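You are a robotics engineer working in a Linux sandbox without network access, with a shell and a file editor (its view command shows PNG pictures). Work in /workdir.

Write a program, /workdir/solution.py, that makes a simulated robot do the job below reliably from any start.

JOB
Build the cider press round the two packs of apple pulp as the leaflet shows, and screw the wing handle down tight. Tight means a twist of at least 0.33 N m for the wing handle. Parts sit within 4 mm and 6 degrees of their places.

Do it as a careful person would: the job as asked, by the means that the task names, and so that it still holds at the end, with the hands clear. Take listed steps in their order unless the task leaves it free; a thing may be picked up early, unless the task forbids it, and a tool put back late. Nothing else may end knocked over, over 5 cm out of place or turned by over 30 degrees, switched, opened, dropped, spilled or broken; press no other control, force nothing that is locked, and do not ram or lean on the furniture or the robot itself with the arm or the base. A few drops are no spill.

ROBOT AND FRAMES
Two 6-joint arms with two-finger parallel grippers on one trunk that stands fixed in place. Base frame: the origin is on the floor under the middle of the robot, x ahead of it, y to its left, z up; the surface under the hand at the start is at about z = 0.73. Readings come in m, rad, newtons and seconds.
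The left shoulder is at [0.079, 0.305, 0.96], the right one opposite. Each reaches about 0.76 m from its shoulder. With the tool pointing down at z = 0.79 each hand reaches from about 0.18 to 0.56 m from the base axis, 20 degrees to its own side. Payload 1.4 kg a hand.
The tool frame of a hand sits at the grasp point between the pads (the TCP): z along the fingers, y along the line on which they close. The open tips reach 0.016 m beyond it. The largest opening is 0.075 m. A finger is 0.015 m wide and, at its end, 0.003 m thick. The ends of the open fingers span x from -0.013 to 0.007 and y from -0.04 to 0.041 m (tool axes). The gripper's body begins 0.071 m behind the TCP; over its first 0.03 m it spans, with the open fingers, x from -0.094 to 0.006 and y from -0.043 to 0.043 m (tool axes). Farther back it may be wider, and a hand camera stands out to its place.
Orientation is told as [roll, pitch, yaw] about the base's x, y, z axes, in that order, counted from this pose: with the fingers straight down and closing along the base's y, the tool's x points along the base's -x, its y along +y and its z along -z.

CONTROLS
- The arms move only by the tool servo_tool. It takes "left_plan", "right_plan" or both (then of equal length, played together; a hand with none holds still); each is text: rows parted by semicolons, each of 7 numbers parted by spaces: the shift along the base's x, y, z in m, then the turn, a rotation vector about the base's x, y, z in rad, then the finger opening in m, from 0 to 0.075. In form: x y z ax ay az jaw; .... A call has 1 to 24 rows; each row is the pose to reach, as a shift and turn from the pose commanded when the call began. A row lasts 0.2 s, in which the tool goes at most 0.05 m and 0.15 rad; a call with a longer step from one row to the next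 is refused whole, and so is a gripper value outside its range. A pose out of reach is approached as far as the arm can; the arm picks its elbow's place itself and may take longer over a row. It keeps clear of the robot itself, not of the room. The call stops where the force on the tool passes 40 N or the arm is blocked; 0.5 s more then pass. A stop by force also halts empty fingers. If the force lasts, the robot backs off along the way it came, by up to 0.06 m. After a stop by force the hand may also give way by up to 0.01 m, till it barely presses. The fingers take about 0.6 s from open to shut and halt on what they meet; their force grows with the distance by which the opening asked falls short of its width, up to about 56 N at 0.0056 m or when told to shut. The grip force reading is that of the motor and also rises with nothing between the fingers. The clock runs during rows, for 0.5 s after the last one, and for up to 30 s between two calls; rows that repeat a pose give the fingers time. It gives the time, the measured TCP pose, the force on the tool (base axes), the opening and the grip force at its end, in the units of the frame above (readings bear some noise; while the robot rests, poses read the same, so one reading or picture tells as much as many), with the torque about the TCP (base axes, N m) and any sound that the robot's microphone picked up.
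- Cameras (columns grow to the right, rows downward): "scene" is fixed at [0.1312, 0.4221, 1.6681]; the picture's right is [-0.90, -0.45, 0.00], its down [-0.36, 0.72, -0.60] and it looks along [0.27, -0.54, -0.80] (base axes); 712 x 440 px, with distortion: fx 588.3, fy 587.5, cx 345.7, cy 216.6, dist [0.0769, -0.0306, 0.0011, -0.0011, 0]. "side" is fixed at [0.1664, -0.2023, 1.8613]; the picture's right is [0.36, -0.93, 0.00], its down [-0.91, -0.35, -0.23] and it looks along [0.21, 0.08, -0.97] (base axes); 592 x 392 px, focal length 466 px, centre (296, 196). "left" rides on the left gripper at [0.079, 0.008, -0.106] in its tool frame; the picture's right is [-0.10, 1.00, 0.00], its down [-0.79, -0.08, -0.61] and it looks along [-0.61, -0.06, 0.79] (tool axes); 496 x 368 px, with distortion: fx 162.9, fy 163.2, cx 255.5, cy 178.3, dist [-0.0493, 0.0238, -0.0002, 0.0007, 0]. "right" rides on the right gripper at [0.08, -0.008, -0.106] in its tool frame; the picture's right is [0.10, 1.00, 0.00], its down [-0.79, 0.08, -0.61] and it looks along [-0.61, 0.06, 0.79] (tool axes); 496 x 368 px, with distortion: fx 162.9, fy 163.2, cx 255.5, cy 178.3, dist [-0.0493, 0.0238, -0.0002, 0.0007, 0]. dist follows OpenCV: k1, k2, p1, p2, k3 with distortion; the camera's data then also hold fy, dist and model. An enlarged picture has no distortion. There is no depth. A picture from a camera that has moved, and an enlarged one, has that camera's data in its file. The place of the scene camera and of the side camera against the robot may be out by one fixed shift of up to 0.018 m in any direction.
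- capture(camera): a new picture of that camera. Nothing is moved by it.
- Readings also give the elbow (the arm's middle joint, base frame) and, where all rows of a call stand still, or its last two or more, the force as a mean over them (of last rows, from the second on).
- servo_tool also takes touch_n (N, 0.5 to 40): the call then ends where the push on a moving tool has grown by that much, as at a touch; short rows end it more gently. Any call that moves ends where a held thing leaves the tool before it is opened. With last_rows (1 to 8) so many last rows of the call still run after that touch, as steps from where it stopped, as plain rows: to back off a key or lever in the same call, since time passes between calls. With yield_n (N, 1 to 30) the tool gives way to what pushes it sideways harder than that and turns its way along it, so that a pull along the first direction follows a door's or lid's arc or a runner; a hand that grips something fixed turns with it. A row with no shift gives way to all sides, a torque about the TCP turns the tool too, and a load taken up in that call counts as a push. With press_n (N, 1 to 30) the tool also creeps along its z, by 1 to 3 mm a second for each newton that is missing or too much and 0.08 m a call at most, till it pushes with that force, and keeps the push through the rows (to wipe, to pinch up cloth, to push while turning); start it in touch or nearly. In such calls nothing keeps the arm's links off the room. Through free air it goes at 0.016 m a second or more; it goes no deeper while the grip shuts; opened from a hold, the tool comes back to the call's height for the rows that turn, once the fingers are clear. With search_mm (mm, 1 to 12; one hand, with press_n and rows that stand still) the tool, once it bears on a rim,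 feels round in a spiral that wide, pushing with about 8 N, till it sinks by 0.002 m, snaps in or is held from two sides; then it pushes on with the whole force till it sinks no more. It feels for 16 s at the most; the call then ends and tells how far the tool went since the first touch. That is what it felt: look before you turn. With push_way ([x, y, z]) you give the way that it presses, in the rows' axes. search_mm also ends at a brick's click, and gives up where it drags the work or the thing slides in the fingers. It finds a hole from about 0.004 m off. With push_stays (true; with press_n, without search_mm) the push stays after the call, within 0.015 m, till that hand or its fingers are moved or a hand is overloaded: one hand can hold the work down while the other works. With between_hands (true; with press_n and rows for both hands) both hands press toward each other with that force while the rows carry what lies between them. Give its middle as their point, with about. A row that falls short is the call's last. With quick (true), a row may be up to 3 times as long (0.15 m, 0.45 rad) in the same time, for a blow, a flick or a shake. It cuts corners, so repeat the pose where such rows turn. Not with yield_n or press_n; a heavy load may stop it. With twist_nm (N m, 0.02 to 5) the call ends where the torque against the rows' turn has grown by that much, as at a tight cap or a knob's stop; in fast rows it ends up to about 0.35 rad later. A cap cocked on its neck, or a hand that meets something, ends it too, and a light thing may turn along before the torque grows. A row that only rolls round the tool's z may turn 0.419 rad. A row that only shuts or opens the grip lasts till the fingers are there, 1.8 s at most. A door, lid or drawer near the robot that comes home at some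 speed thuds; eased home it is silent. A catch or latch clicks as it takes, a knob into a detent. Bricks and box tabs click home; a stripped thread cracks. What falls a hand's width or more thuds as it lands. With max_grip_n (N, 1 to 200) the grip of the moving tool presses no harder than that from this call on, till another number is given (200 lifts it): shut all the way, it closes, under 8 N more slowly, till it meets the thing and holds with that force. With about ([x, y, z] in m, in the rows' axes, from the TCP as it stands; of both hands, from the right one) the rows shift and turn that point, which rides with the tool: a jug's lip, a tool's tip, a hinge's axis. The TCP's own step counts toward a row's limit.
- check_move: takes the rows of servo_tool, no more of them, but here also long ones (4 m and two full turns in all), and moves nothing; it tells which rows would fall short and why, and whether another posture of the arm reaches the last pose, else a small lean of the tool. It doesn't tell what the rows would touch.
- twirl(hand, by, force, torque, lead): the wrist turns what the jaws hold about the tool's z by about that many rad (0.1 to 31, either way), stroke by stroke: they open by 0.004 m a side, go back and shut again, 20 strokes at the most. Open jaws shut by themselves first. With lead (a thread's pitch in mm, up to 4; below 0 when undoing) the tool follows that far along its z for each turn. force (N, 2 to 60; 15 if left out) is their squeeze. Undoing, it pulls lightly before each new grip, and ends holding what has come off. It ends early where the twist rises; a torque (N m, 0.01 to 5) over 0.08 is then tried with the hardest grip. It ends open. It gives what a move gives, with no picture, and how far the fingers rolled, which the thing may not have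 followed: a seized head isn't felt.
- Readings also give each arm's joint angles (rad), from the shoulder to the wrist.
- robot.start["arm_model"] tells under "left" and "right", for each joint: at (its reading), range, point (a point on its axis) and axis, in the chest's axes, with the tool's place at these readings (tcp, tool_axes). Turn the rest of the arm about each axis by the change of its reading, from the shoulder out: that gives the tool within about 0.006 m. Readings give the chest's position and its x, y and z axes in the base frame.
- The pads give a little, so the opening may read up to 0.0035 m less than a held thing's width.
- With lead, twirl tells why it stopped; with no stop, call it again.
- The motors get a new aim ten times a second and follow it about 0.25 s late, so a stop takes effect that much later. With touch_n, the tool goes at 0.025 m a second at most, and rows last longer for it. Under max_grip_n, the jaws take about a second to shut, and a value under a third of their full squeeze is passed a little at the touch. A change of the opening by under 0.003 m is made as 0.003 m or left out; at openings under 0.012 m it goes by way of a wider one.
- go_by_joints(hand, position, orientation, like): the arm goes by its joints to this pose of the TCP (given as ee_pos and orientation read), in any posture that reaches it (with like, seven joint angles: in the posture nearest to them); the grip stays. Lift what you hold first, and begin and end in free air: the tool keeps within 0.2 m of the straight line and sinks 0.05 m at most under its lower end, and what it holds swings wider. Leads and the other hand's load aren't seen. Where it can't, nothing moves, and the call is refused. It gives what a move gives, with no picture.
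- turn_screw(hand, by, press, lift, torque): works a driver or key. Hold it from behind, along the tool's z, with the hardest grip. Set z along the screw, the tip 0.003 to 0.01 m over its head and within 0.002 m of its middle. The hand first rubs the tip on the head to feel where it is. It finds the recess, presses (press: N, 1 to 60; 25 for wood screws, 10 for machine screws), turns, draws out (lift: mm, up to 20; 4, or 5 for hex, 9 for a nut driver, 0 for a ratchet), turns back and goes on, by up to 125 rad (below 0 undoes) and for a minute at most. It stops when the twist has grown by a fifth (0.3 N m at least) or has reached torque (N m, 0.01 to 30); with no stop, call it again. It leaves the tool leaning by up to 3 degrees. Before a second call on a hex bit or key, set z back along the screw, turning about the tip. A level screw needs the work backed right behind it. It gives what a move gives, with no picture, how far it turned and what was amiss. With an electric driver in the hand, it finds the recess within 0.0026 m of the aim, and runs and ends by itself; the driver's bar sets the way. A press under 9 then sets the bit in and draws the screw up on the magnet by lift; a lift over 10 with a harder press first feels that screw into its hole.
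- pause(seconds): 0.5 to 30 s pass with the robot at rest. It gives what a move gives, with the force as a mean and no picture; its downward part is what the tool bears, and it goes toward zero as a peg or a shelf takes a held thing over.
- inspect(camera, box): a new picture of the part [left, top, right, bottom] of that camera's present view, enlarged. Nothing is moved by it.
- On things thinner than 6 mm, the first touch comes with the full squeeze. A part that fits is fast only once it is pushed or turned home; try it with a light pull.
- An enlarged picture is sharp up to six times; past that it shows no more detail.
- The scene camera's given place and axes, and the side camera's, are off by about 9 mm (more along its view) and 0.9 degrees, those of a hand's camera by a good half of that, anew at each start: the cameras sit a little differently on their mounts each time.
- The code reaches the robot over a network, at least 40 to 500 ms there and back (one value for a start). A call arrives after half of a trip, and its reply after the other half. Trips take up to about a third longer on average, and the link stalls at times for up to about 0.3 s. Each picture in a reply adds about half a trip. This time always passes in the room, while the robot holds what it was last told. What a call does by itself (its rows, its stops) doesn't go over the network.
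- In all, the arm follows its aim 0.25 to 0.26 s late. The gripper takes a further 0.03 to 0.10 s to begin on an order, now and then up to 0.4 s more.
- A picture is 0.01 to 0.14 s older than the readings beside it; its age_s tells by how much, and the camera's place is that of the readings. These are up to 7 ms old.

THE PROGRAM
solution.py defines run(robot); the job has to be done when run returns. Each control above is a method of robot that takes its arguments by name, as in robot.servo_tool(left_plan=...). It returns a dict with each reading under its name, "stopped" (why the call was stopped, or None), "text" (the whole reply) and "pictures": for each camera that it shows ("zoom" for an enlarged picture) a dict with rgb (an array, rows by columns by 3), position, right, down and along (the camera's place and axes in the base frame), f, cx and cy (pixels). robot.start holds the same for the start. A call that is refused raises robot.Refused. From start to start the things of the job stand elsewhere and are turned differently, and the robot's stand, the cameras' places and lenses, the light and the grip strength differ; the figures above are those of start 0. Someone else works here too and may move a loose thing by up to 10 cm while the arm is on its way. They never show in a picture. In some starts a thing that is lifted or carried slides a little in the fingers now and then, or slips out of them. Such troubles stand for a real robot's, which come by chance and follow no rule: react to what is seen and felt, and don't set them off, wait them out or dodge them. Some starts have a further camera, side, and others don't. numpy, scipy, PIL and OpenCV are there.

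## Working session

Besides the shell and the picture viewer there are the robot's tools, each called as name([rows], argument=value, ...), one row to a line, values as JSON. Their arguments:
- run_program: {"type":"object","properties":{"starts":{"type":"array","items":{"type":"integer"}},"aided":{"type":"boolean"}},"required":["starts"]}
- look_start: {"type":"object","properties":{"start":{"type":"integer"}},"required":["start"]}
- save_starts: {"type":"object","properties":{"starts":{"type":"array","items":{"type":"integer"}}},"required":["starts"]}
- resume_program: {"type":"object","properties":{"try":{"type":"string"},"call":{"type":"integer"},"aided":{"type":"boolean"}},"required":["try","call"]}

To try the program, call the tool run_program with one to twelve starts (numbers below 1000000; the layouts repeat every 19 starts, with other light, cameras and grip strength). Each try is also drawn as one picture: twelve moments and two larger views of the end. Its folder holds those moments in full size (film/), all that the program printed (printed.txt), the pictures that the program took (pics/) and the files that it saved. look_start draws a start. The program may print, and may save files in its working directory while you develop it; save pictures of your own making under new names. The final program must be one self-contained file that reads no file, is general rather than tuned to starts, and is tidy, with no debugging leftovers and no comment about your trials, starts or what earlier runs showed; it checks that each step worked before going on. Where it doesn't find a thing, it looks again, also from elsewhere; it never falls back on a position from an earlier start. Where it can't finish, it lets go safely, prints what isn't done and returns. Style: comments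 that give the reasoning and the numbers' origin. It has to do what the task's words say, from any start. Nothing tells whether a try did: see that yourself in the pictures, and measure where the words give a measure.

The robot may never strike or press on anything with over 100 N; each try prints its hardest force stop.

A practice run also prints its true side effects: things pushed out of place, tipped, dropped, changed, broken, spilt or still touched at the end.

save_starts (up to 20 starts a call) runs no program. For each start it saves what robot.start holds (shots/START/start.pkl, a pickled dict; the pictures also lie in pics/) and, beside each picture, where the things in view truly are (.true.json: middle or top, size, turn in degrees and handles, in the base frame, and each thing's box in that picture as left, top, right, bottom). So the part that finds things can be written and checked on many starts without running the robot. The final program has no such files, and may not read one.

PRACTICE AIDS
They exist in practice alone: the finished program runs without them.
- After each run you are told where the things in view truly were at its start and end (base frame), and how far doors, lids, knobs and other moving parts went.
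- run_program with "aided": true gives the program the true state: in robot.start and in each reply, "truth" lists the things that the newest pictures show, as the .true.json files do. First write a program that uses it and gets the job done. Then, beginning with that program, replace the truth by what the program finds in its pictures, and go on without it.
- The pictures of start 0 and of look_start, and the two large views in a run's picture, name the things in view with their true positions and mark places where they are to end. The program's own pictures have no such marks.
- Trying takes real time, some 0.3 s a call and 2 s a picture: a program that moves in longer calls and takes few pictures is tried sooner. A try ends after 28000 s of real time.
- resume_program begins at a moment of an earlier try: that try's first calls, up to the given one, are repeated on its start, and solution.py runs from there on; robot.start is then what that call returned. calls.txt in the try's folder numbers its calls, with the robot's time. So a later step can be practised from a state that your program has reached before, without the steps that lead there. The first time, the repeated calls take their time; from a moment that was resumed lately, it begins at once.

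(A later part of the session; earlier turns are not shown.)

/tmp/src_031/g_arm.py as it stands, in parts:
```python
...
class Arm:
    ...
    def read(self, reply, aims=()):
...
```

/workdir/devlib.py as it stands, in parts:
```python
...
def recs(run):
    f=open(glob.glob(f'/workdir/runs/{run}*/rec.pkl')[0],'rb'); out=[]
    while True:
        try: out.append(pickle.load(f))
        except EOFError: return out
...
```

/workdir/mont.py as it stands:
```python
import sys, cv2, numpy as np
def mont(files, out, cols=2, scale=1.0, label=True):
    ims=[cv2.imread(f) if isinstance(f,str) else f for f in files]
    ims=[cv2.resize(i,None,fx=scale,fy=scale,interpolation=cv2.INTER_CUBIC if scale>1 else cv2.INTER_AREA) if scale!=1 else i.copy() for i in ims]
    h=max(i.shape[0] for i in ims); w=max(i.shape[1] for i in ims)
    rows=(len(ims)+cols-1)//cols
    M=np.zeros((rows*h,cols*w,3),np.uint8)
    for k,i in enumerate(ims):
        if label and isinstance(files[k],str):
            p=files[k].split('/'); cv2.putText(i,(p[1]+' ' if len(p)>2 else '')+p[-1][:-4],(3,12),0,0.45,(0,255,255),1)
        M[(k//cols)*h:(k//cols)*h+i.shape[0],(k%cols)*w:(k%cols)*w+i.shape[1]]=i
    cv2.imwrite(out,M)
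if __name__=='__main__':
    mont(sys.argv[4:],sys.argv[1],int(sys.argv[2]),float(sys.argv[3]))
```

```bash
cd /workdir && for r in 032_start4 032_start18; do echo == $r; W=170 ./lg $r "PLAN|SEATED|TROUBLE|rack q|board q|>>" | sed -n 1,45p | awk '$1<262'; done; echo; W=170 ./lg 031_start4 "push" | head -50
```

```text
== 032_start4
 55 PLAN pack 0 left w40 z84: [0.38 0.4 ] e89 o22 d0 c0.0 > [0.4  0.39] e89 o12 d1 c1.4 REST 15s
 72   see 72 right rack q0.67 n32 s1 [ 1.1 -1.2 -0.8] [-0.14 -0.05 -0.05] 
 73   see 73 left rack q0.76 n38 s1 [-0.4 -0.9  0.5] [-0.05  0.12 -0.11] 
 78   see 78 right rack q0.69 n34 s0 [-0.1 -0.1 -0.1] [-0.02 -0.    0.01] 
 79   see 79 left rack q0.75 n33 s1 [-0.  -1.   0.2] [-0.05  0.09 -0.09] 
 90 NOT SEATED, rests at [0.404 0.387 0.785] up [-0.    0.02  1.  ]
 90 PLAN pack 0 left w37 z84: [0.39 0.41] e38 o22 d0 c0.0 > [0.56 0.06] e37 o22 d1 c0.2 SEAT 1s
129 SEATED pack [-0.2  1.7 -0.7] [0.39 0.42 0.01] t 225.8
129 PLAN righting left skew -29.29 run -0.6 False [-0.05 -0.25 -0.97]
141   see 141 side rack q0.72 n172 s2 [3.2 0.1 0.2] [ 0.02 -0.08  0.13] 
143 NOT SEATED, rests at [0.311 0.265 0.749] up [ 1.   -0.01 -0.01]
143 PLAN righting left skew -4.44 run 0.0 False [ 0.  0. -1.]
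152   see 152 side rack q0.73 n168 s0 [0.7 0.2 0.2] [-0.   -0.06 -0.05] 
154 NOT SEATED, rests at [0.315 0.263 0.75 ] up [ 1. -0. -0.]
154 PLAN righting left skew -0.07 run 0.1 True [ 0.  0. -1.]
162   see 162 side rack q0.68 n68 s0 [ 1.7  0.5 -0.2] [-0.01 -0.01  0.04] 
180 TROUBLE over: found anew moved [-61.3  -3.3 -35.2] up [1.   0.   0.01]
180 NOT SEATED, rests at [0.313 0.263 0.749] up [1.   0.   0.01]
180 PLAN righting left skew 0.36 run 3.8 True [ 0.  0. -1.]
189   see 189 side rack q0.71 n115 s0 [1.1 0.  0. ] [ 0.   -0.03  0.24] 
206 TROUBLE over: found anew moved [-62.3  -4.3 -35.1] up [ 1. -0.  0.]
206 NOT SEATED, rests at [0.313 0.262 0.749] up [ 1. -0.  0.]
206 PLAN righting left skew 0.2 run 4.6 True [ 0.  0. -1.]
214   see 214 side rack q0.72 n117 s0 [1. 0. 0.] [-0.01 -0.02  0.08] 
230 TROUBLE over: found anew moved [-59.3  -4.3 -34.6] up [ 1.    0.01 -0.  ]
230 NOT SEATED, rests at [0.318 0.261 0.75 ] up [ 1.    0.01 -0.  ]
230 PLAN righting left skew 0.4 run 1.2 True [ 0.  0. -1.]
240   see 240 side rack q0.70 n114 s0 [ 0.8 -0.1 -0. ] [ 0.02 -0.05  0.28] 
243 NOT SEATED, rests at [0.375 0.264 0.785] up [-0.    0.01  1.  ]
243 PLAN pack 180 left w37 z84: [0.38 0.24] e59 o22 d0 c0.0 > [0.51 0.05] e59 o6 d1 c3.7 SEAT 17s
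== 032_start18
 52 PLAN pack 0 left w37 z74: [0.34 0.29] e23 o22 d0 c0.0 > [0.56 0.1 ] e22 o22 d1 c0.2 SEAT 2s
 89 SEATED pack [ 0.4  1.3 -0.7] [-0.12 -0.51 -0.17] t 176.5
 89 PLAN righting left skew -7.37 run 8.6 False [ 0.  0. -1.]
 98   see 98 scene rack q0.74 n142 s2 [ 0.8 -1.6  0.4] [-0.02  0.1   0.17] 
101 NOT SEATED, rests at [0.377 0.546 0.75 ] up [1.   0.01 0.  ]
101 PLAN righting left skew -3.65 run -0.4 True [ 0.28 -0.39 -0.88]
109   see 109 scene rack q0.74 n140 s1 [ 0.6 -1.9  0.3] [-0.03  0.07  0.36] 
125 TROUBLE over: found anew moved [ -2.8  56.2 -35.3] up [ 1.    0.02 -0.  ]
125 NOT SEATED, rests at [0.377 0.541 0.75 ] up [ 1.    0.02 -0.  ]
125 PLAN righting left skew 0.11 run -0.2 True [ 0.3  -0.38 -0.88]
134   see 134 side rack q0.68 n164 s1 [-0.3 -0.5  0.1] [ 0.03 -0.13  0.17] 
148 TROUBLE over: found anew moved [ -5.7  58.9 -34.8] up [1.   0.01 0.  ]
148 NOT SEATED, rests at [0.377 0.541 0.75 ] up [1.   0.01 0.  ]
148 PLAN righting left skew -0.1 run 1.1 True [ 0.3  -0.38 -0.88]
157   see 157 side rack q0.69 n164 s1 [ 0.  -1.   0.1] [ 0.03 -0.11  0.17] 
172 TROUBLE over: found anew moved [ -7.   59.2 -35.1] up [1. 0. 0.]
172 NOT SEATED, rests at [0.376 0.541 0.75 ] up [1. 0. 0.]
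172 PLAN righting left skew 0.13 run 1.8 True [ 0.02 -0.21 -0.98]
180   see 180 side rack q0.69 n163 s1 [ 0.4 -1.9 -0.1] [-0.01 -0.09  0.45] 
195 TROUBLE over: found anew moved [ -7.5  57.3 -35.1] up [ 1.    0.01 -0.  ]
195 NOT SEATED, rests at [0.375 0.538 0.75 ] up [ 1.    0.01 -0.  ]
195 PLAN righting left skew 0.42 run 1.5 True [ 0.02 -0.21 -0.98]
203   see 203 side rack q0.70 n162 s1 [ 0.4 -1.7 -0.1] [-0.01 -0.09  0.49] 
205 NOT SEATED, rests at [0.38  0.477 0.786] up [-0. -0. -1.]
205 PLAN pack 180 left w37 z84: [0.35 0.47] e37 o22 d0 c0.1 > [0.51 0.1 ] e37 o12 d1 c0.9 SEAT 2s
248 SEATED pack [-1.5  0.5 -0.5] [ 0.37 -0.52  0.21] t 456.5
248 PLAN stave -22 right w11 z106: [0.45 0.31] e0 o22 d0 c1.6 > [0.59 0.03] e0 o22 d1 c0.7 SEAT 1s

 57 push plan 1.1170273446668788 left skew -29.51 run -0.8 False [ 0.17 -0.04 -0.98] [-0.21 -0.98 -0.  ]
 62 push 0 tip err [7.8 5.3 1.1] F [-3.4  1.4  0.4]
 63 push 1 tip err [7.6 5.3 0.9] F [-1.  -0.4  3.3]
 64 push 2 tip err [7.8 5.2 0.9] F [-1.9  0.3  1.9]
 65 push 3 tip err [7.9 4.9 0.8] F [-1.   0.5  1. ]
 66 push 4 tip err [ 8.1 -0.4  2. ] F [-2.3 -0.1 -0.1]
 67 push 5 tip err [7.7 0.1 1.7] F [-0.6  1.9 -1.1]
 68 push 6 tip err [ 7.6 -1.1  1.4] F [-1.8  1.5 -0.4]
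 69 push 7 tip err [6.9 0.6 0.8] F [-3.   1.2 -1. ]
 70 push 8 tip err [5.9 2.  0.5] F [-4.2  0.8 -0. ]
 71 push 9 tip err [4.2 1.5 0.5] F [-5.8  0.7 -0. ]
 72 push 10 tip err [2.2 1.5 0. ] F [-3.4  0.5  1.4]
 78 push result True [ 1.9 -4.9 -0.1] [ 0.85 -0.12 -0.73]
 78 push plan 0.18411229875585916 left skew -0.77 run -2.7 True [ 0.13  0.51 -0.85] [-0.12  0.86  0.49]
 82 push 0 tip err [ 4.9 -6.9 -0.5] F [-4.4 -0.1  2.6]
 84 push 1 tip err [ 4.3 -5.7 -2.1] F [-3.6 -1.2 -2. ]
 85 push 2 tip err [ 3.6 -5.7 -2.8] F [-2.4 -0.8 -1.7]
 86 push 3 tip err [ 2.  -5.6 -4.6] F [-2.9 -0.3 -1.2]
 88 push 4 tip err [ 1.1 -5.9 -4.7] F [-3.8 -0.5  0.1]
 89 push 5 tip err [-0.9 -5.7 -6. ] F [-4.4 -1.2 -0.2]
 90 push 6 tip err [-1.  -5.4 -4.3] F [-3.4 -0.2  0.1]
 92 push 7 tip err [-3.  -5.  -4.6] F [-4.1 -0.5  2.1]
 93 push 8 tip err [-6.3 -3.5 -5.8] F [-3.8 -1.5  1.8]
 94 push 9 tip err [-7.3 -2.  -3.9] F [-2.8 -1.6  3.2]
 96 push 10 tip err [-6.3 -2.1 -1.9] F [-4.2 -1.2  3.9]
 97 push 11 tip err [-6.2 -1.9 -0.4] F [-3.7 -0.   5.6]
 98 push 12 tip err [-6.3 -1.7  0.7] F [-3.6  0.8  5.4]
100 push 13 tip err [-1.8 -2.   2.2] F [-2.4  0.1  7.1]
101 push 14 tip err [-0.  -2.1  2.9] F [-1.1 -0.   5.7]
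102 push 15 tip err [ 1.1 -1.8  3.3] F [0.7 0.3 5.4]
109 push result True [-1.4  1.5  2.8] [-1.33 -0.35  1.84]
```

```bash
cd /workdir && cat devlib.py | head -60
```

```text
import pickle,glob,json,sys,os
for _f in sorted(glob.glob('/workdir/src/*.py')): exec(compile(open(_f).read(),_f,'exec'))
exec(open('/workdir/exp/ckpt.py').read())
from mont import mont
np.set_printoptions(precision=4,suppress=True,linewidth=170)
def loadpics(run):
    log,pics=pickle.load(open(glob.glob(f'/workdir/runs/{run}*/log.pkl')[0],'rb'))
    for p in pics: p['rgb']=cv2.imdecode(p['png'],1)
    return log,pics
def samples(v,shape,T,occ=(),idx=None):
    """T: part in camera frame"""
    eye=inv(T)[:3,3]; P,Dn,ids,sharp=shape.outline(eye)
    Pc=apply(T,P); px=v.project(Pc); t=v.project(Pc+1e-4*Dn@T[:3,:3].T)-px; L=np.linalg.norm(t,axis=1)
    n=(t/(L[:,None]+1e-12))[:,::-1]*[-1,1]
    if idx is None:
        Ps=apply(T,sharp); dist=np.linalg.norm(Ps,axis=1)
        ok=v.inside(px)&(Pc[:,2]>0.02)&(L>0.25e-4*v.focal[0]/Pc[:,2])
        for sh,To in [(shape,T)]+list(occ):
            Ti=inv(To); ok&=sh.depth(Ti[:3,3],(Ps/dist[:,None])@Ti[:3,:3].T,0.0006)>dist-0.0012
        idx=np.nonzero(ok)[0]
    return Pc[idx],px[idx],n[idx],idx
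def jac(v,Pc,c):
    px=v.project(Pc); J=[]
    for k in range(6):
        e=np.eye(3)[k%3]*1e-6
        J.append((v.project(Pc+(e if k<3 else np.cross(e,Pc-c)))-px)/1e-6)
    return np.stack(J,-1)
def bump(T,d,c): return shifted(turned(T,d[3:],c),d[:3])
def match1(v,px,n,sig):
    off,s=v.edges_near(px,n,int(2.5*sig+2)); w=s*np.exp(-0.5*(off/sig)**2); k=w.argmax(1); r=np.arange(len(px))
    return off[r,k],w[r,k]
def refine(v,shape,T,sigs=(6,4,3,2,1.5,1.2,1.2),occ=(),prior=(0.02,0.2)):
    for sig in sigs:
        Pc,px,n,_=samples(v,shape,T,occ)
        if len(px)<10: return T,0
        c=Pc.mean(0); J=np.einsum('nij,ni->nj',jac(v,Pc,c),n); r,w=match1(v,px,n,sig)
        T=bump(T,np.linalg.solve(J.T@(J*w[:,None])/sig**2+np.diag(np.repeat(prior,3)**-2.),J.T@(w*r)/sig**2),c)
    return T,w.mean()
def draw(v,items,scale=1.0,label='',occ=(),gamma=1.0):
    im=cv2.resize((255*(v.rgb[:,:,::-1]/255.)**gamma).astype(np.uint8),None,fx=scale,fy=scale,interpolation=cv2.INTER_CUBIC)
    for k,(sh,T) in enumerate(items):
        Pc,px,n,_=samples(v,sh,T,[x for j,x in enumerate(items) if j!=k]+list(occ))
        for p in (px+.5)*scale-.5: cv2.circle(im,(int(round(p[0]*16)),int(round(p[1]*16))),8,(0,255,0),-1,cv2.LINE_AA,4)
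    cv2.putText(im,label,(3,15),0,0.6,(0,255,255),2); return im
def rectify(v,T,o,a,b,ext,res=0.0002,grid=0.01,gamma=0.7):
    """T part in camera; plane o+s*a+t*b; ext=(s0,s1,t0,t1); t upward in picture"""
    s=np.arange(ext[0],ext[1],res); t=np.arange(ext[3],ext[2],-res); S,Tt=np.meshgrid(s,t)
    P=np.array(o)+S[...,None]*np.array(a)+Tt[...,None]*np.array(b)
    im=cv2.remap(v.rgb[:,:,::-1].copy(),v.project(apply(T,P)).astype(np.float32),None,cv2.INTER_CUBIC)
    im=(255*(im/255.)**gamma).astype(np.uint8); ov=im.copy()
    for g in np.arange(np.ceil(ext[0]/grid),ext[1]/grid):
        x=int(round((g*grid-ext[0])/res)); cv2.line(ov,(x,0),(x,9999),(255,255,0),1); cv2.putText(im,'%d'%round(g*grid*1000),(x+1,10),0,0.35,(255,255,255))
    for g in np.arange(np.ceil(ext[2]/grid),ext[3]/grid):
        y=int(round((ext[3]-g*grid)/res)); cv2.line(ov,(0,y),(9999,y),(255,255,0),1); cv2.putText(im,'%d'%round(g*grid*1000),(1,y-1),0,0.35,(255,255,255))
    return cv2.addWeighted(im,0.7,ov,0.3,0)
def truth(s):
    d={}
    for f in glob.glob(f'/workdir/shots/{s}/pics/*.true.json'):
        for t in json.load(open(f))['things']: d[(t['name'],tuple(t['centre']))]=t
    return list(d.values())
```

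```bash
cd /workdir && sed -n 60,120p devlib.py; cat > /tmp/r1.py <<'E'
exec(open('/workdir/devlib.py').read())
R=recs(sys.argv[1])
for n in range(int(sys.argv[2]),int(sys.argv[3])):
    name,k,r=R[n]
    if name=='servo_tool':
        h='left' if 'left_plan' in k else 'right'
        rows=np.array([[float(x) for x in row.split()] for row in k[h+'_plan'].split(';')])
        print(n,h,len(rows),'last',np.round(rows[-1,:3]*1000,1),'jaw',rows[-1,6],'pos',np.round(np.array(r[h+'_ee_pos'])*1000,1),'F',r[h+'_wrist_force'],'t',r['time_s'],r['stopped'])
    else: print(n,name,k.get('camera'))
E
python3 /tmp/r1.py 032_start4 154 164;python3 /tmp/r1.py 032_start4 231 242; python3 /tmp/r1.py 032_start18 101 110;python3 /tmp/r1.py 032_start18 196 204
```

```text
    return list(d.values())
def true_pan(s):
    t=[t for t in truth(s) if 'pan' in t['name']][0]; a=(t['yaw']+90)*DEG
    return pose(rz(a),[*t['centre'][:2],0.73])@pose(None,[0.0125,0,0])
def recs(run):
    f=open(glob.glob(f'/workdir/runs/{run}*/rec.pkl')[0],'rb'); out=[]
    while True:
        try: out.append(pickle.load(f))
        except EOFError: return out
def recview(R,n):
    p=dict(next(iter(R[n][2]['pictures'].values()))); p['rgb']=cv2.imdecode(p['rgb'],1); return View(p)
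def fitparams(make,P,free,obs,sigs=(3,2,1.5,1.2,1.2),prior=0.003):
    """make(P)->Shape ; obs=[[view,X,occluders]]; poses are refined too. Samples are matched by nearest point when counts differ."""
    from scipy.spatial import cKDTree
    P=dict(P); P0=dict(P)
    for sig in sigs:
        sh=make(P); shs=[make({**P,k:P[k]+2e-5}) for k in free]; m=len(free)
        A=np.eye(m)/prior**2; b=-np.array([P[k]-P0[k] for k in free])/prior**2; keep=[]
        for o in obs:
            v,X,occ=o; Pc,px,n,idx=samples(v,sh,X,occ)
            if len(px)<10: continue
            c=Pc.mean(0); J=np.einsum('nij,ni->nj',jac(v,Pc,c),n); r,w=match1(v,px,n,sig); w=w/sig**2/5
            eye=inv(X)[:3,3]; K=[]
            for s2 in shs:
                Q=apply(X,s2.outline(eye)[0]); d,j=cKDTree(Q).query(Pc); K.append(np.where(d<2e-4,((v.project(Q[j])-px)*n).sum(1)/2e-5,0))
            K=np.array(K).T; H=J.T@(J*w[:,None])+np.diag(np.repeat([.01,.1],3)**-2.); B=J.T@(K*w[:,None]); g=J.T@(w*r); Hi=np.linalg.inv(H)
            A+=K.T@(K*w[:,None])-B.T@Hi@B; b+=K.T@(w*r)-B.T@Hi@g; keep.append((o,Hi,B,g,c,(w*sig**2*5).mean()))
        d=np.linalg.solve(A,b)
        for k,x in zip(free,d): P[k]+=x
        for o,Hi,B,g,c,_ in keep: o[1]=bump(o[1],Hi@(g-B@d),c)
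    sd=np.sqrt(np.diag(np.linalg.inv(A)))
    print(' '.join('%s=%.1f(%.1f)'%(k,P[k]*1000,s*1000) for k,s in zip(free,sd)),'q %.3f'%np.mean([k[-1] for k in keep])); return P
154 inspect scene
155 left 6 last [  4.8   2.4 -86.2] jaw 0.0 pos [254.6 250.  805.1] F [0.4, -1.4, 1.9] t 278.9 None
156 inspect left
157 left 6 last [ -0.7   2.1 -31.1] jaw 0.0 pos [254.6 253.1 772.2] F [0.2, -0.6, 1.2] t 281.1 None
158 left 24 last [62.4 -2.5 53.5] jaw 0.0 pos [295.1 252.7 821.5] F [-3.0, -0.3, -1.6] t 286.6 None
159 left 18 last [54.5  9.  14.9] jaw 0.0 pos [369.9 260.8 842.4] F [-0.4, 0.5, 0.0] t 290.8 None
160 left 7 last [ 9.8  1.1 27.1] jaw 0.0 pos [379.5 261.2 866.7] F [0.0, 0.8, -0.9] t 292.9 None
161 left 3 last [-0.5 -0.2 38.3] jaw 0.0 pos [381.8 261.2 906.7] F [0.6, 0.3, -0.5] t 294.1 None
162 inspect side
163 inspect left
231 left 15 last [ -29.5 -301.7 -269.1] jaw 0.0 pos [260.5 250.5 805.8] F [0.3, -0.3, 1.2] t 410.8 None
232 inspect left
233 left 6 last [ -2.6  -2.5 -31.2] jaw 0.0 pos [257.1 245.2 773.2] F [-0.2, 0.5, 0.4] t 412.9 None
234 left 3 last [0.8 2.6 0.9] jaw 0.0 pos [256.7 247.1 773.4] F [0.6, -0.5, -0.2] t 414.2 None
235 left 3 last [1.5 1.4 0.8] jaw 0.0 pos [257.6 249.  774.1] F [0.3, -0.5, 0.5] t 415.4 None
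236 left 24 last [62.3  3.1 47.7] jaw 0.0 pos [295.6 250.6 819.6] F [-4.0, -0.6, -1.7] t 421.0 None
237 left 19 last [55.2  6.  19.7] jaw 0.0 pos [384.9 256.4 849.5] F [-0.3, -0.4, 3.8] t 425.5 None
238 left 7 last [ 8.8 -1.9 27. ] jaw 0.0 pos [384.6 256.9 867.6] F [1.2, -0.9, -0.4] t 427.5 None
239 left 3 last [ 0.3 -0.4 38.5] jaw 0.0 pos [384.7 257.3 904.8] F [-0.4, 0.0, -1.3] t 428.8 None
240 inspect side
241 inspect left
101 inspect side
102 left 7 last [ -7.3  -3.  -97.2] jaw 0.0 pos [362.9 617.7 803.3] F [-0.4, -1.7, 0.1] t 205.7 None
103 inspect left
104 left 6 last [ -3.    0.7 -32. ] jaw 0.0 pos [359.1 618.4 772.2] F [-0.9, -1.0, 1.1] t 208.1 None
105 left 24 last [  2.4 -64.   46.7] jaw 0.0 pos [360.1 554.3 813.1] F [2.4, 2.3, -0.1] t 213.7 None
106 left 19 last [ 10.9 -58.3  18.9] jaw 0.0 pos [371.2 495.3 833.5] F [1.2, 1.8, 0.4] t 218.2 None
107 left 7 last [ 4.8 -6.  27.4] jaw 0.0 pos [374.5 489.3 858.1] F [0.2, -0.1, -1.8] t 220.3 None
108 left 3 last [-2.2 -0.7 36.5] jaw 0.0 pos [373.6 488.3 896.3] F [-0.9, -1.3, -0.7] t 221.7 None
109 inspect scene
196 left 12 last [ 144.3 -171.6 -278. ] jaw 0.0 pos [365.4 608.4 808.9] F [-1.9, -2.0, -0.7] t 375.2 None
197 inspect left
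198 left 6 last [  2.2  -0.8 -32.1] jaw 0.0 pos [368.6 608.3 778.7] F [-0.7, -0.3, 0.8] t 377.6 None
199 left 24 last [  3.2 -64.2  43.7] jaw 0.0 pos [374.1 564.8 824.1] F [2.4, 6.0, 2.3] t 383.2 None
200 left 20 last [ 12.7 -61.6  20.4] jaw 0.0 pos [387.1 486.5 851.9] F [1.1, 1.0, 6.9] t 388.0 None
201 left 7 last [ 1.  -3.5 26.8] jaw 0.0 pos [384.5 478.5 863.3] F [0.4, -0.3, -1.0] t 390.4 None
202 left 3 last [-1.6  0.1 37.7] jaw 0.0 pos [383.4 479.4 902. ] F [0.3, -0.2, 0.4] t 391.8 None
203 inspect side
```

```bash
cd /workdir && W=210 ./lg 032_start0 "." | awk '$1>=415 && $1<=520' | grep -v " see .* pan q" | cut -c1-190
```

```text
418   see 418 left stave q0.75 n26 s1 [0.  1.1 0.6] [ 0.29 -0.06  0.36] 
419   see 419 side stave q0.67 n18 s1 [-0.9 -0.6 -0.3] [-0.08  0.25 -0.34] 
419 SEATED stave [ 0.   0.  -0.2] [-0.   -0.04  0.04] t 783.3
419 CHECKPOINT
419 PLAN stave -22 right w11 z111: [0.62 0.1 ] e14 o22 d0 c1.2 > [ 0.58 -0.26] e15 o22 d9 c1.6 SEAT 2s
421   see 421 side stave q0.77 n28 s0 [-0.4 -0.1  0.1] [ 0.12 -0.23  0.1 ] 
424   see 424 right stave q0.72 n19 s3 [-2.8 -0.5  0.7] [-0.03  0.03  0.16] 
425   see 425 side stave q0.74 n27 s4 [ 1.5 -0.  -0.3] [-0.06  0.08  0.05] 
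431    >> servo_tool stopped in row 10 (right hand): the force on the tool passed its limit at 40 N (the readings are from after the stop); the commanded pose is now the measured one ['stops
431 TROUBLE the right arm was stopped: stopped in row 10 (right hand): the force on the tool passed it held True gap 9.7 at [0.61  0.112 0.816] t 806.3
432    >> servo_tool None ['stops so far: 1, the hardest at 40 N']
433    >> servo_tool None ['stops so far: 1, the hardest at 40 N']
434    >> servo_tool None ['stops so far: 1, the hardest at 40 N']
435    >> servo_tool None ['stops so far: 1, the hardest at 40 N']
436   see 436 left rack q0.74 n78 s3 [ 0.8 -0.4  0. ] [-0.02 -0.01 -0.06] 
436   see 436 left stave q0.74 n26 s7 [-4.4 -4.   0.2] [-0.55  1.9   0.01] 
437   see 437 side rack q0.75 n56 s0 [-0.  -0.1 -0. ] [0.01 0.01 0.03] 
437   see 437 side stave q0.70 n16 s0 [ 0.  -0.3  0.8] [ 0.1  -0.04 -0.06] 
438   see 438 scene rack q0.78 n35 s0 [-0.  -0.2  0. ] [-0.01  0.02  0.02] 
438   see 438 scene stave q0.76 n18 s1 [-0.1 -0.2 -0.1] [ 0.04 -0.04 -0.08] 
438 in hand [-1.1 -0.   2.5] [ 0.55 -0.43 -1.57] 
438    off [-4.7 -4.5 28.8] [-0.42  2.1   0.06] F [-1.3 -0.2 -0.2] aim-read [-0.   0.2 -7.1] gap 9.7 t 814.1
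439    >> servo_tool None ['stops so far: 1, the hardest at 40 N']
440    >> servo_tool None ['stops so far: 1, the hardest at 40 N']
441    >> servo_tool None ['stops so far: 1, the hardest at 40 N']
442    >> servo_tool None ['stops so far: 1, the hardest at 40 N']
442 lower from off [-0.4  0.8 25.7] [ 0.13 -0.14  0.01] F [2.3 1.  0.6] aim-read [-0.4 -1.1 -7.9] gap 9.7 t 821.4
443    >> servo_tool None ['stops so far: 1, the hardest at 40 N']
443 lower to 15 True off [-0.2  0.6 16.6] [-0.07  0.05 -0.08] F [ 0.1 -0.8  1.6] aim-read [-0.8 -0.  -9.7] gap 9.7 t 823.4
443 lower from off [-0.2  0.6 16.6] [-0.07  0.05 -0.08] F [ 0.1 -0.8  1.6] aim-read [-0.8 -0.  -9.7] gap 9.7 t 823.4
444    >> servo_tool None ['stops so far: 1, the hardest at 40 N']
444 lower to 0 True off [0.3 1.  1.9] [-0.07  0.04 -0.05] F [-0.7 -0.1  0.2] aim-read [ -0.8   0.2 -10.3] gap 9.7 t 825.6
445    >> servo_tool None ['stops so far: 1, the hardest at 40 N']
446    >> servo_tool None ['stops so far: 1, the hardest at 40 N']
447    >> servo_tool None ['stops so far: 1, the hardest at 40 N']
448    >> servo_tool None ['stops so far: 1, the hardest at 40 N']
449   see 449 left stave q0.68 n27 s0 [ 0.2 -0.1  1.6] [-0.18 -0.17  0.1 ] 
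450   see 450 side stave q0.73 n30 s1 [0.1 0.  0.4] [ 0.1  -0.07  0.2 ] 
450 NOT SEATED, rests at [0.45  0.058 0.797] up [ 0. -0.  1.]
450 PLAN stave -22 right w11 z106: [0.45 0.05] e37 o22 d0 c0.0 > [ 0.59 -0.25] e37 o22 d5 c0.3 SEAT 1s
451    >> servo_tool None ['stops so far: 1, the hardest at 40 N']
452   see 452 right stave q0.62 n28 s0 [ 0.4  0.1 -0.5] [-0.02  0.01  0.4 ] 
453    >> servo_tool None ['stops so far: 1, the hardest at 40 N']
454   see 454 right stave q0.63 n24 s1 [ 0.3 -0.3 -0.7] [ 0.02 -0.03  0.09] 
455    >> servo_tool None ['stops so far: 1, the hardest at 40 N']
456    >> servo_tool None ['stops so far: 1, the hardest at 40 N']
457    >> servo_tool None ['stops so far: 1, the hardest at 40 N']
458    >> servo_tool None ['stops so far: 1, the hardest at 40 N']
459    >> servo_tool None ['stops so far: 1, the hardest at 40 N']
460    >> servo_tool None ['stops so far: 1, the hardest at 40 N']
460 taken gap 10.0 width 11.0 F [ 1.   0.9 -1.2] aim-read [-0.5  0.8 -3.1] grip 56.1
461   see 461 right stave q0.67 n23 s0 [-0.5  0.5 -0.7] [0.22 0.25 0.14] 
461 in hand [2.2 0.  1.1] [ 0.07  0.3  -0.28] 
461    off [ 218.7 -250.6   14.4] [ 0.39 -0.23 15.2 ] F [ 1.   0.9 -1.2] aim-read [-0.5  0.8 -3.1] gap 10.0 t 850.0
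462    >> servo_tool None ['stops so far: 1, the hardest at 40 N']
463    >> servo_tool None ['stops so far: 1, the hardest at 40 N']
464   see 464 right stave q0.73 n24 s1 [ 0.3 -0.7 -0.3] [-0.3  -0.12  0.23] 
465   see 465 left stave q0.71 n23 s1 [ 0.  -0.3  0.1] [-0.29 -0.13 -0.  ] 
465 in hand [2.6 0.  1.2] [-0.22 -0.29 -0.3 ] 
465    off [-15.   -0.4  45.1] [-1.14  0.87  0.37] F [ 0.  -0.1 -0.1] aim-read [ -0.4   0.6 -12.1] gap 10.0 t 859.6
466    >> servo_tool None ['stops so far: 1, the hardest at 40 N']
467    >> servo_tool None ['stops so far: 1, the hardest at 40 N']
468   see 468 right stave q0.72 n19 s0 [-0.2  0.8 -0.1] [0.41 0.18 0.15] 
469   see 469 side stave q0.68 n17 s2 [-0.2 -0.3  0.2] [ 0.21 -0.12 -0.09] 
470   see 470 left stave q0.69 n14 s3 [0.3 0.2 0.9] [-0.12  0.03 -0.11] 
470 in hand [2.3 0.1 1.5] [-0.12 -0.06 -0.39] 
470    off [-0.5  0.  24.5] [ 0.28  0.1  -0.15] F [-1.2 -0.2 -0.9] aim-read [ 0.7  0.5 -6.4] gap 10.0 t 863.9
471    >> servo_tool None ['stops so far: 1, the hardest at 40 N']
472    >> servo_tool None ['stops so far: 1, the hardest at 40 N']
472 lower from off [ 0.4 -0.2 21. ] [0.2  0.18 0.08] F [ 1.9 -0.8  0.1] aim-read [ 0.6  0.2 -8.3] gap 10.0 t 868.3
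473    >> servo_tool None ['stops so far: 1, the hardest at 40 N']
474    >> servo_tool None ['stops so far: 1, the hardest at 40 N']
475    >> servo_tool None ['stops so far: 1, the hardest at 40 N']
475 lower to 10 True off [ 0.4 -0.9  4.3] [-0.2  -0.04  0.14] F [ 0.9 -0.8  0.6] aim-read [ 0.4  0.5 -8.8] gap 10.0 t 873.9
475 lower from off [ 0.4 -0.9  4.3] [-0.2  -0.04  0.14] F [ 0.9 -0.8  0.6] aim-read [ 0.4  0.5 -8.8] gap 10.0 t 873.9
475 lower to 4 True off [ 0.4 -0.9  4.3] [-0.2  -0.04  0.14] F [ 0.9 -0.8  0.6] aim-read [ 0.4  0.5 -8.8] gap 10.0 t 873.9
476    >> servo_tool None ['stops so far: 1, the hardest at 40 N']
477    >> servo_tool None ['stops so far: 1, the hardest at 40 N']
478    >> servo_tool None ['stops so far: 1, the hardest at 40 N']
479   see 479 right stave q0.75 n17 s1 [-0.7 -0.  -0.7] [-0.17  0.43  0.5 ] 
480   see 480 side stave q0.68 n26 s1 [-0.1  0.3  0.2] [ 0.21 -0.1  -0.25] 
480 SEATED stave [-0.3 -0.1 -0.7] [-0.07  0.39  0.36] t 879.3
480 CHECKPOINT
480 PLAN hoop 0 right w5 z32: [ 0.57 -0.41] e67 o22 d0 c0.6 > [ 0.52 -0.16] e67 o22 d5 c0.3 SEAT 0s
481    >> servo_tool None ['stops so far: 1, the hardest at 40 N']
482    >> servo_tool None ['stops so far: 1, the hardest at 40 N']
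483    >> servo_tool None ['stops so far: 1, the hardest at 40 N']
484   see 484 right hoop q0.71 n80 s1 [-0.8 -1.  -0.3] [-0.13 -0.02  0.14] 
485    >> servo_tool None ['stops so far: 1, the hardest at 40 N']
486    >> servo_tool None ['stops so far: 1, the hardest at 40 N']
487   see 487 right hoop q0.67 n78 s0 [ 0.4 -0.4  0.2] [-0.12 -0.02 -0.03] 
488    >> servo_tool None ['stops so far: 1, the hardest at 40 N']
489    >> servo_tool None ['stops so far: 1, the hardest at 40 N']
490    >> servo_tool None ['stops so far: 1, the hardest at 40 N']
491    >> servo_tool None ['stops so far: 1, the hardest at 40 N']
491 taken gap 5.5 width 5.3 F [-0.8  0.4 -1.9] aim-read [ 6.8 -3.2  2.6] grip 55.6
492   see 492 right hoop q0.68 n77 s0 [ 0.2  0.  -0.2] [-0.07 -0.12  0.06] 
492 in hand [0.7 0.  0.3] [ 0.05  0.02 -0.1 ] 
492    off [  19.3 -256.3 -100. ] [ 0.   -0.01 -5.97] F [-0.8  0.4 -1.9] aim-read [ 6.8 -3.2  2.6] gap 5.5 t 899.8
493    >> servo_tool None ['stops so far: 1, the hardest at 40 N']
494   see 494 left hoop q0.69 n47 s2 [0.5 1.8 0.1] [ 0.17 -0.02  0.28] 
495   see 495 side hoop q0.48 n35 s3 [-0.3  1.3  0.8] [ 0.05 -0.04  0.  ] 
495 in hand [ 0.7  0.2 -0.1] [-0.27 -0.   -0.24] 
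495    off [  2.8   2.2 116.3] [-0.54 -1.3   1.33] F [-1.2 -0.2 -1.2] aim-read [ 2.3 -2.6 -8.2] gap 5.5 t 905.5
496    >> servo_tool None ['stops so far: 1, the hardest at 40 N']
497    >> servo_tool None ['stops so far: 1, the hardest at 40 N']
498    >> servo_tool None ['stops so far: 1, the hardest at 40 N']
499    >> servo_tool None ['stops so far: 1, the hardest at 40 N']
500   see 500 right hoop q0.65 n75 s0 [ 0.2 -0.1 -0.1] [-0.1   0.02 -0.09] 
501   see 501 left hoop q0.72 n39 s0 [-0.3 -0.2 -0.2] [0.02 0.   0.04] 
501 in hand [ 0.9  0.2 -0. ] [-0.15  0.1  -0.24] 
501    off [ 1.5 -0.3 23.6] [ 0.18 -0.36 -0.28] F [ 0.5  0.3 -1.3] aim-read [ 1.9 -0.4 -8.4] gap 5.5 t 913.4
502    >> servo_tool None ['stops so far: 1, the hardest at 40 N']
503    >> servo_tool None ['stops so far: 1, the hardest at 40 N']
504    >> servo_tool None ['stops so far: 1, the hardest at 40 N']
505    >> servo_tool None ['stops so far: 1, the hardest at 40 N']
505 TROUBLE something holds the right hand back held True gap 5.5 at [ 0.53  -0.225  0.905] t 920.1
506    >> servo_tool None ['stops so far: 1, the hardest at 40 N']
507    >> servo_tool None ['stops so far: 1, the hardest at 40 N']
508    >> servo_tool stopped in row 22 (right hand): the force on the tool passed its limit at 42 N (the readings are from after the stop); the commanded pose is now the measured one ['stops
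509    >> servo_tool None ['stops so far: 2, the hardest at 42 N']
510    >> servo_tool None ['stops so far: 2, the hardest at 42 N']
511    >> servo_tool None ['stops so far: 2, the hardest at 42 N']
512   see 512 right hoop q0.23 n70 s3 [-0.2  1.7 -1.8] [-0.98  1.11  0.43] BAD
513   see 513 left hoop q0.19 n60 s0 [-0.6 -0.6  0.1] [-0.12  0.5   0.64] BAD
514   see 514 scene hoop q0.20 n64 s3 [ 1.6  1.  -1. ] [0.64 1.12 0.99] BAD
518   see 515 scene hoop q0.42 n48 s4 [-8.4  2.  -5.7] [ 5.4  13.03 -1.28] 
518   see 516 right hoop q0.25 n61 s2 [-0.6  4.5  0.6] [0.05 0.02 0.05] BAD
518   see 517 left hoop q0.24 n54 s3 [-1.8  5.6  0.8] [-0.03 -0.13  0.04] BAD
518   see 518 side hoop q0.29 n33 s10 [-4.9 13.1  2.2] [ 0.06  0.03 -0.1 ] BAD
518   see 516 right hoop q0.43 n55 s10 [-18.5   9.6  -1.5] [ 3.55 14.62 -5.65] 
518   see 517 left hoop q0.59 n56 s5 [-1.2  0.3  0.8] [ 0.37  0.41 -0.05] 
518   see 518 side hoop q0.36 n29 s4 [-0.6  1.  -0.2] [-0.04 -0.07  0.03] BAD
518   see 515 scene hoop q0.46 n52 s2 [ 0.2 -0.1  0.2] [ 0.11 -0.12 -0.13] 
518   see 517 left hoop q0.60 n55 s11 [-19.2   9.9  -0.6] [ 3.92 15.15 -6.54] 
518   see 518 side hoop q0.71 n29 s4 [-1.2  5.1  1.1] [0.05 0.03 0.  ] 
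518   see 515 scene hoop q0.62 n53 s4 [-0.   0.   0.3] [ 0.26 -0.02 -0.01] 
518   see 516 right hoop q0.59 n56 s4 [-0.6 -1.5  1. ] [ 0.02 -0.02  0.12] 
518   see 518 side hoop q0.70 n31 s10 [-15.6   9.4  -7.6] [ 4.58 14.7  -6.99] 
518   see 515 scene hoop q0.64 n52 s6 [-6.8  5.4  7.7] [-0.27  0.14  0.31] 
518   see 516 right hoop q0.59 n56 s5 [-0.4 -1.9  0.8] [-0.04 -0.03  0.06] 
518   see 517 left hoop q0.61 n57 s1 [ 0.2 -0.4 -0.3] [-0.06  0.05  0.12] 
518   see 518 side hoop q0.70 n31 s10 [-15.6   9.4  -7.6] [ 4.58 14.7  -6.99] 
518   see 515 scene hoop q0.64 n52 s6 [-6.8  5.4  7.7] [-0.27  0.14  0.31] 
518   see 516 right hoop q0.59 n56 s5 [-0.4 -1.9  0.8] [-0.04 -0.03  0.06] 
518   see 517 left hoop q0.61 n57 s1 [ 0.2 -0.4 -0.3] [-0.06  0.05  0.12] 
518 TROUBLE over: same moved [-16.    8.4   6.1] up [-0.27  0.52  0.81]
518 NOT SEATED hoop [ 15.6 -38.7 -11. ] [31.8  16.49  0.4 ] t 968.2
518 PLAN hoop 0 right w5 z32: [ 0.55 -0.33] e27 o22 d0 c0.1 > [ 0.53 -0.29] e15 o22 d1 c0.1 SEAT 0s
519    >> servo_tool None ['stops so far: 2, the hardest at 42 N']
520    >> servo_tool None ['stops so far: 2, the hardest at 42 N']
```

```bash
cd /workdir && cat src/j_route.py; ls runs/032_start0
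```

```text
# ------------------------------------------------------------ moving the arms
LEVERS = np.array([0.5, 0.5, 0.4, 0.28, 0.22, 0.14])    # how far the hand moves, at most, for a rad of each joint


def route(cell, arm, goal, margin=0.014):
    """A path of joint angles to `goal` that keeps `margin` from everything, or what its ends allow; None if none is found.

    It is the shortest way over a roadmap whose legs are only checked when they are wanted.
    """
    obstacles, rng = cell.obstacles(arm), np.random.default_rng(2)

    def gaps(q):
        return arm.room(q, arm.opening, obstacles, margin + 0.001, arm.held and (arm.held.shape, arm.held.local))

    def length(i, j):
        return norm((nodes[i] - nodes[j]) * LEVERS)

    def clear(i, j):
        s = np.linspace(0, 1, 2 + int(length(i, j) / 0.008))
        need = np.full(len(s), margin)
        for end, k, away in ((0, i, s), (1, j, 1 - s)):
            if k == end:
                need = np.minimum(need, end_gaps[end] - 0.0015 + 4 * margin * away * length(i, j))
        q = nodes[i] + np.outer(s, nodes[j] - nodes[i])
        return all((gaps(q[k::3]) >= need[k::3]).all() for k in range(min(3, len(s))))

    nodes = [arm.q, goal]
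    end_gaps, checked = gaps(np.array(nodes)), {}
    lifted = np.array([shifted(arm.tool_at(q), shift) for q in nodes for shift in
                       [(-back, 0, up) for up in (0.02, 0.05, 0.085, 0.125) for back in (0, 0.04)]])
    q, reserve = arm.solve(lifted)
    nodes += list(q[reserve > 0.02])
    for scatter in (0.0, 0.15, 0.3, 0.5, 0.5):
        if scatter:
            pairs = np.array(nodes)[rng.integers(len(nodes), size=(2, 60))]
            q = pairs[0] + rng.random((60, 1)) * (pairs[1] - pairs[0]) + scatter * rng.normal(size=(60, 6))
            q = q[arm.solve(arm.tool_at(q))[1] > 0.1]
            q = q[np.abs(arm.solve(arm.tool_at(q))[0] - q).max(1) < 1e-6]
            nodes += list(q[gaps(q) >= margin][:20]) if len(q) else []
        for _ in range(80):
            queue, reached, path = [(0.0, [0])], set(), None
            while queue and path is None:
                cost, way = heapq.heappop(queue)
                if way[-1] == 1:
                    path = way
                elif way[-1] not in reached:
                    reached.add(way[-1])
                    for k in set(range(len(nodes))) - reached:
                        if checked.get((way[-1], k), True):
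                            heapq.heappush(queue, (cost + length(way[-1], k) + 0.01, way + [k]))
            if path is None:
                break
            for leg in zip(path, path[1:]):
                if leg not in checked:
                    checked[leg] = clear(*leg)
                if not checked[leg]:
                    break
            else:
                return [nodes[i] + s * (nodes[j] - nodes[i]) for i, j in zip(path, path[1:])
                        for s in np.linspace(0, 1, 2 + int(length(i, j) / 0.02))[1:]]
    return None


def travel(cell, arm, T):
    """Take the tool to the pose T, round whatever is in the way."""
    q, reserve = arm.solve(T)
    for margin in (0.014, 0.008, 0.004) if reserve > 0 else ():
        if path := route(cell, arm, q, margin):
            return arm.follow(path, margin / 0.014)
    raise Trouble(f"no free way for the {arm.hand} arm")


def good_postures(arm, merit):
    """Joint angles with the hand well over the table, best first by merit(q, frames); drawn at random and refined."""
    rng = np.random.default_rng(3)
    low, high = np.array([-1.3, -1.0, -1.0, -2.0, -1.15, -1.8]), np.array([1.3, 1.4, 1.2, -0.2, 1.15, 1.8])
    q, kept, merits = rng.uniform(low, high, (20000, 6)), np.zeros((0, 6)), np.zeros(0)
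    for scatter in (0.2, 0.1, 0):
        frames = arm.stand @ links(arm.hand, q)
        back, reserve = arm.solve(frames[:, 6])
        up = (frames[:, 6, 2, 3] > TABLE_Z + 0.13) & (frames[:, 6, 0, 3] > 0.1)
        up &= (reserve > 0.12) & (np.abs(back - q).max(1) < 1e-6)
        kept, merits = np.vstack([kept, q[up]]), np.r_[merits, merit(q[up], frames[up])]
        best = np.argsort(-merits)[:1500]
        kept, merits = kept[best], merits[best]
        q = np.clip(np.repeat(kept[:150], 20, 0) + scatter * rng.normal(size=(3000, 6)), low, high)
    return kept


def take_posture(cell, arm, postures, shun=()):
    """Go to the first of the postures that has room, also from the bodies in `shun`, and a way to it."""
    margins = itertools.chain((0.014, 0.014, 0.008), itertools.repeat(0.004, 12))
    for batch in np.array_split(postures, 30):
        roomy = arm.room(batch, 0.075, cell.obstacles(arm) + list(shun), 0.035) >= 0.035
        for q, margin in zip(batch[roomy][:2], margins):
            if path := route(cell, arm, q, margin):
                return arm.follow(path, margin / 0.014)
    raise Trouble(f"no free place for the {arm.hand} arm")


def sight(camera, frames, pts):
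    """For each posture, how finely a hand's camera sees level ground at the points (0: not at all), and its places."""
    eyes = frames[:, 6] @ camera.local
    rays = pts - eyes[:, None, :3, 3]
    in_tool, ranges = rays @ frames[:, 6, :3, :3], np.linalg.norm(rays, axis=2)
    # As the camera sees them, the fingers begin 30 degrees off the tool's z.
    free = camera.lens.inside(camera.lens.project(rays @ eyes[:, :3, :3]), 8) & (-in_tool[..., 0] < 0.55 * in_tool[..., 2])
    steep = np.maximum(-rays[..., 2] / ranges, 0)
    near = max(0.18, 0.6 * norm(np.ptp(pts, axis=0)))
    return free * np.sqrt(steep * near / np.maximum(ranges, near)), eyes[:, :3, 3]


def shadow(cell, frames, pts):
    """For each posture, the share of the fixed cameras' rays to the points that the arm cuts."""
    joints = frames[..., :3, 3][:, [1, 2, 3, 5, 6]]
    knots = np.concatenate([joints, (joints[:, 1:] + joints[:, :-1]) / 2], 1)
    cut = []
    for eye in [camera.T[:3, 3] for camera in cell.cameras.values() if camera.parent is None]:
        rays = (pts - eye) / np.linalg.norm(pts - eye, axis=1, keepdims=True)
        aside = ((knots - eye) ** 2).sum(2)[..., None] - ((knots - eye) @ rays.T) ** 2
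        cut.append((aside.min(1) < 0.08 ** 2).mean(1))
    return np.mean(cut, 0)


def vantage(cell, arm, pts, before):
    """Take a hand's camera to where it sees the points well, in another way than in the postures `before`."""
    def merit(q, frames):
        seen, eyes = sight(cell.cameras[arm.hand], frames, pts)
        merits = seen.mean(1) * (seen > 0).mean(1)
        for old in [arm.q] + before[-6:]:
            eye = (arm.tool_at(old) @ cell.cameras[arm.hand].local)[:3, 3]
            merits *= 1 - np.exp(-((eyes - eye) ** 2).sum(1) / 0.16 ** 2 - ((q - old) ** 2).sum(1) / 3.0 ** 2)
        return merits

    take_posture(cell, arm, good_postures(arm, merit))
    before.append(arm.q)


def park(cell, arm, pts, shun=()):
    """Get an arm out of the way of the work at the points and of the fixed cameras, with its own camera on them."""
    middle = pts.mean(0)

    def merit(q, frames):
        hand = frames[:, 5:, :3, 3]
        away = np.linalg.norm((hand - middle)[..., :2], axis=2).min(1)
        aside = (SIDE[arm.hand] * (hand[..., 1] - middle[1])).min(1)
        near = np.maximum(0.3 - away, 0) + np.maximum(0.25 - aside, 0)
        return sight(cell.cameras[arm.hand], frames, pts)[0].mean(1) - 2 * shadow(cell, frames, pts) - 10 * near

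    take_posture(cell, arm, good_postures(arm, merit), shun)
calls.txt
ck162.pkl
ck198.pkl
ck232.pkl
ck263.pkl
ck298.pkl
ck350.pkl
ck382.pkl
ck419.pkl
ck480.pkl
ck57.pkl
ck601.pkl
ck94.pkl
film
film.png
log.txt
ov
pics
printed.txt
rec.pkl
solution.py
```

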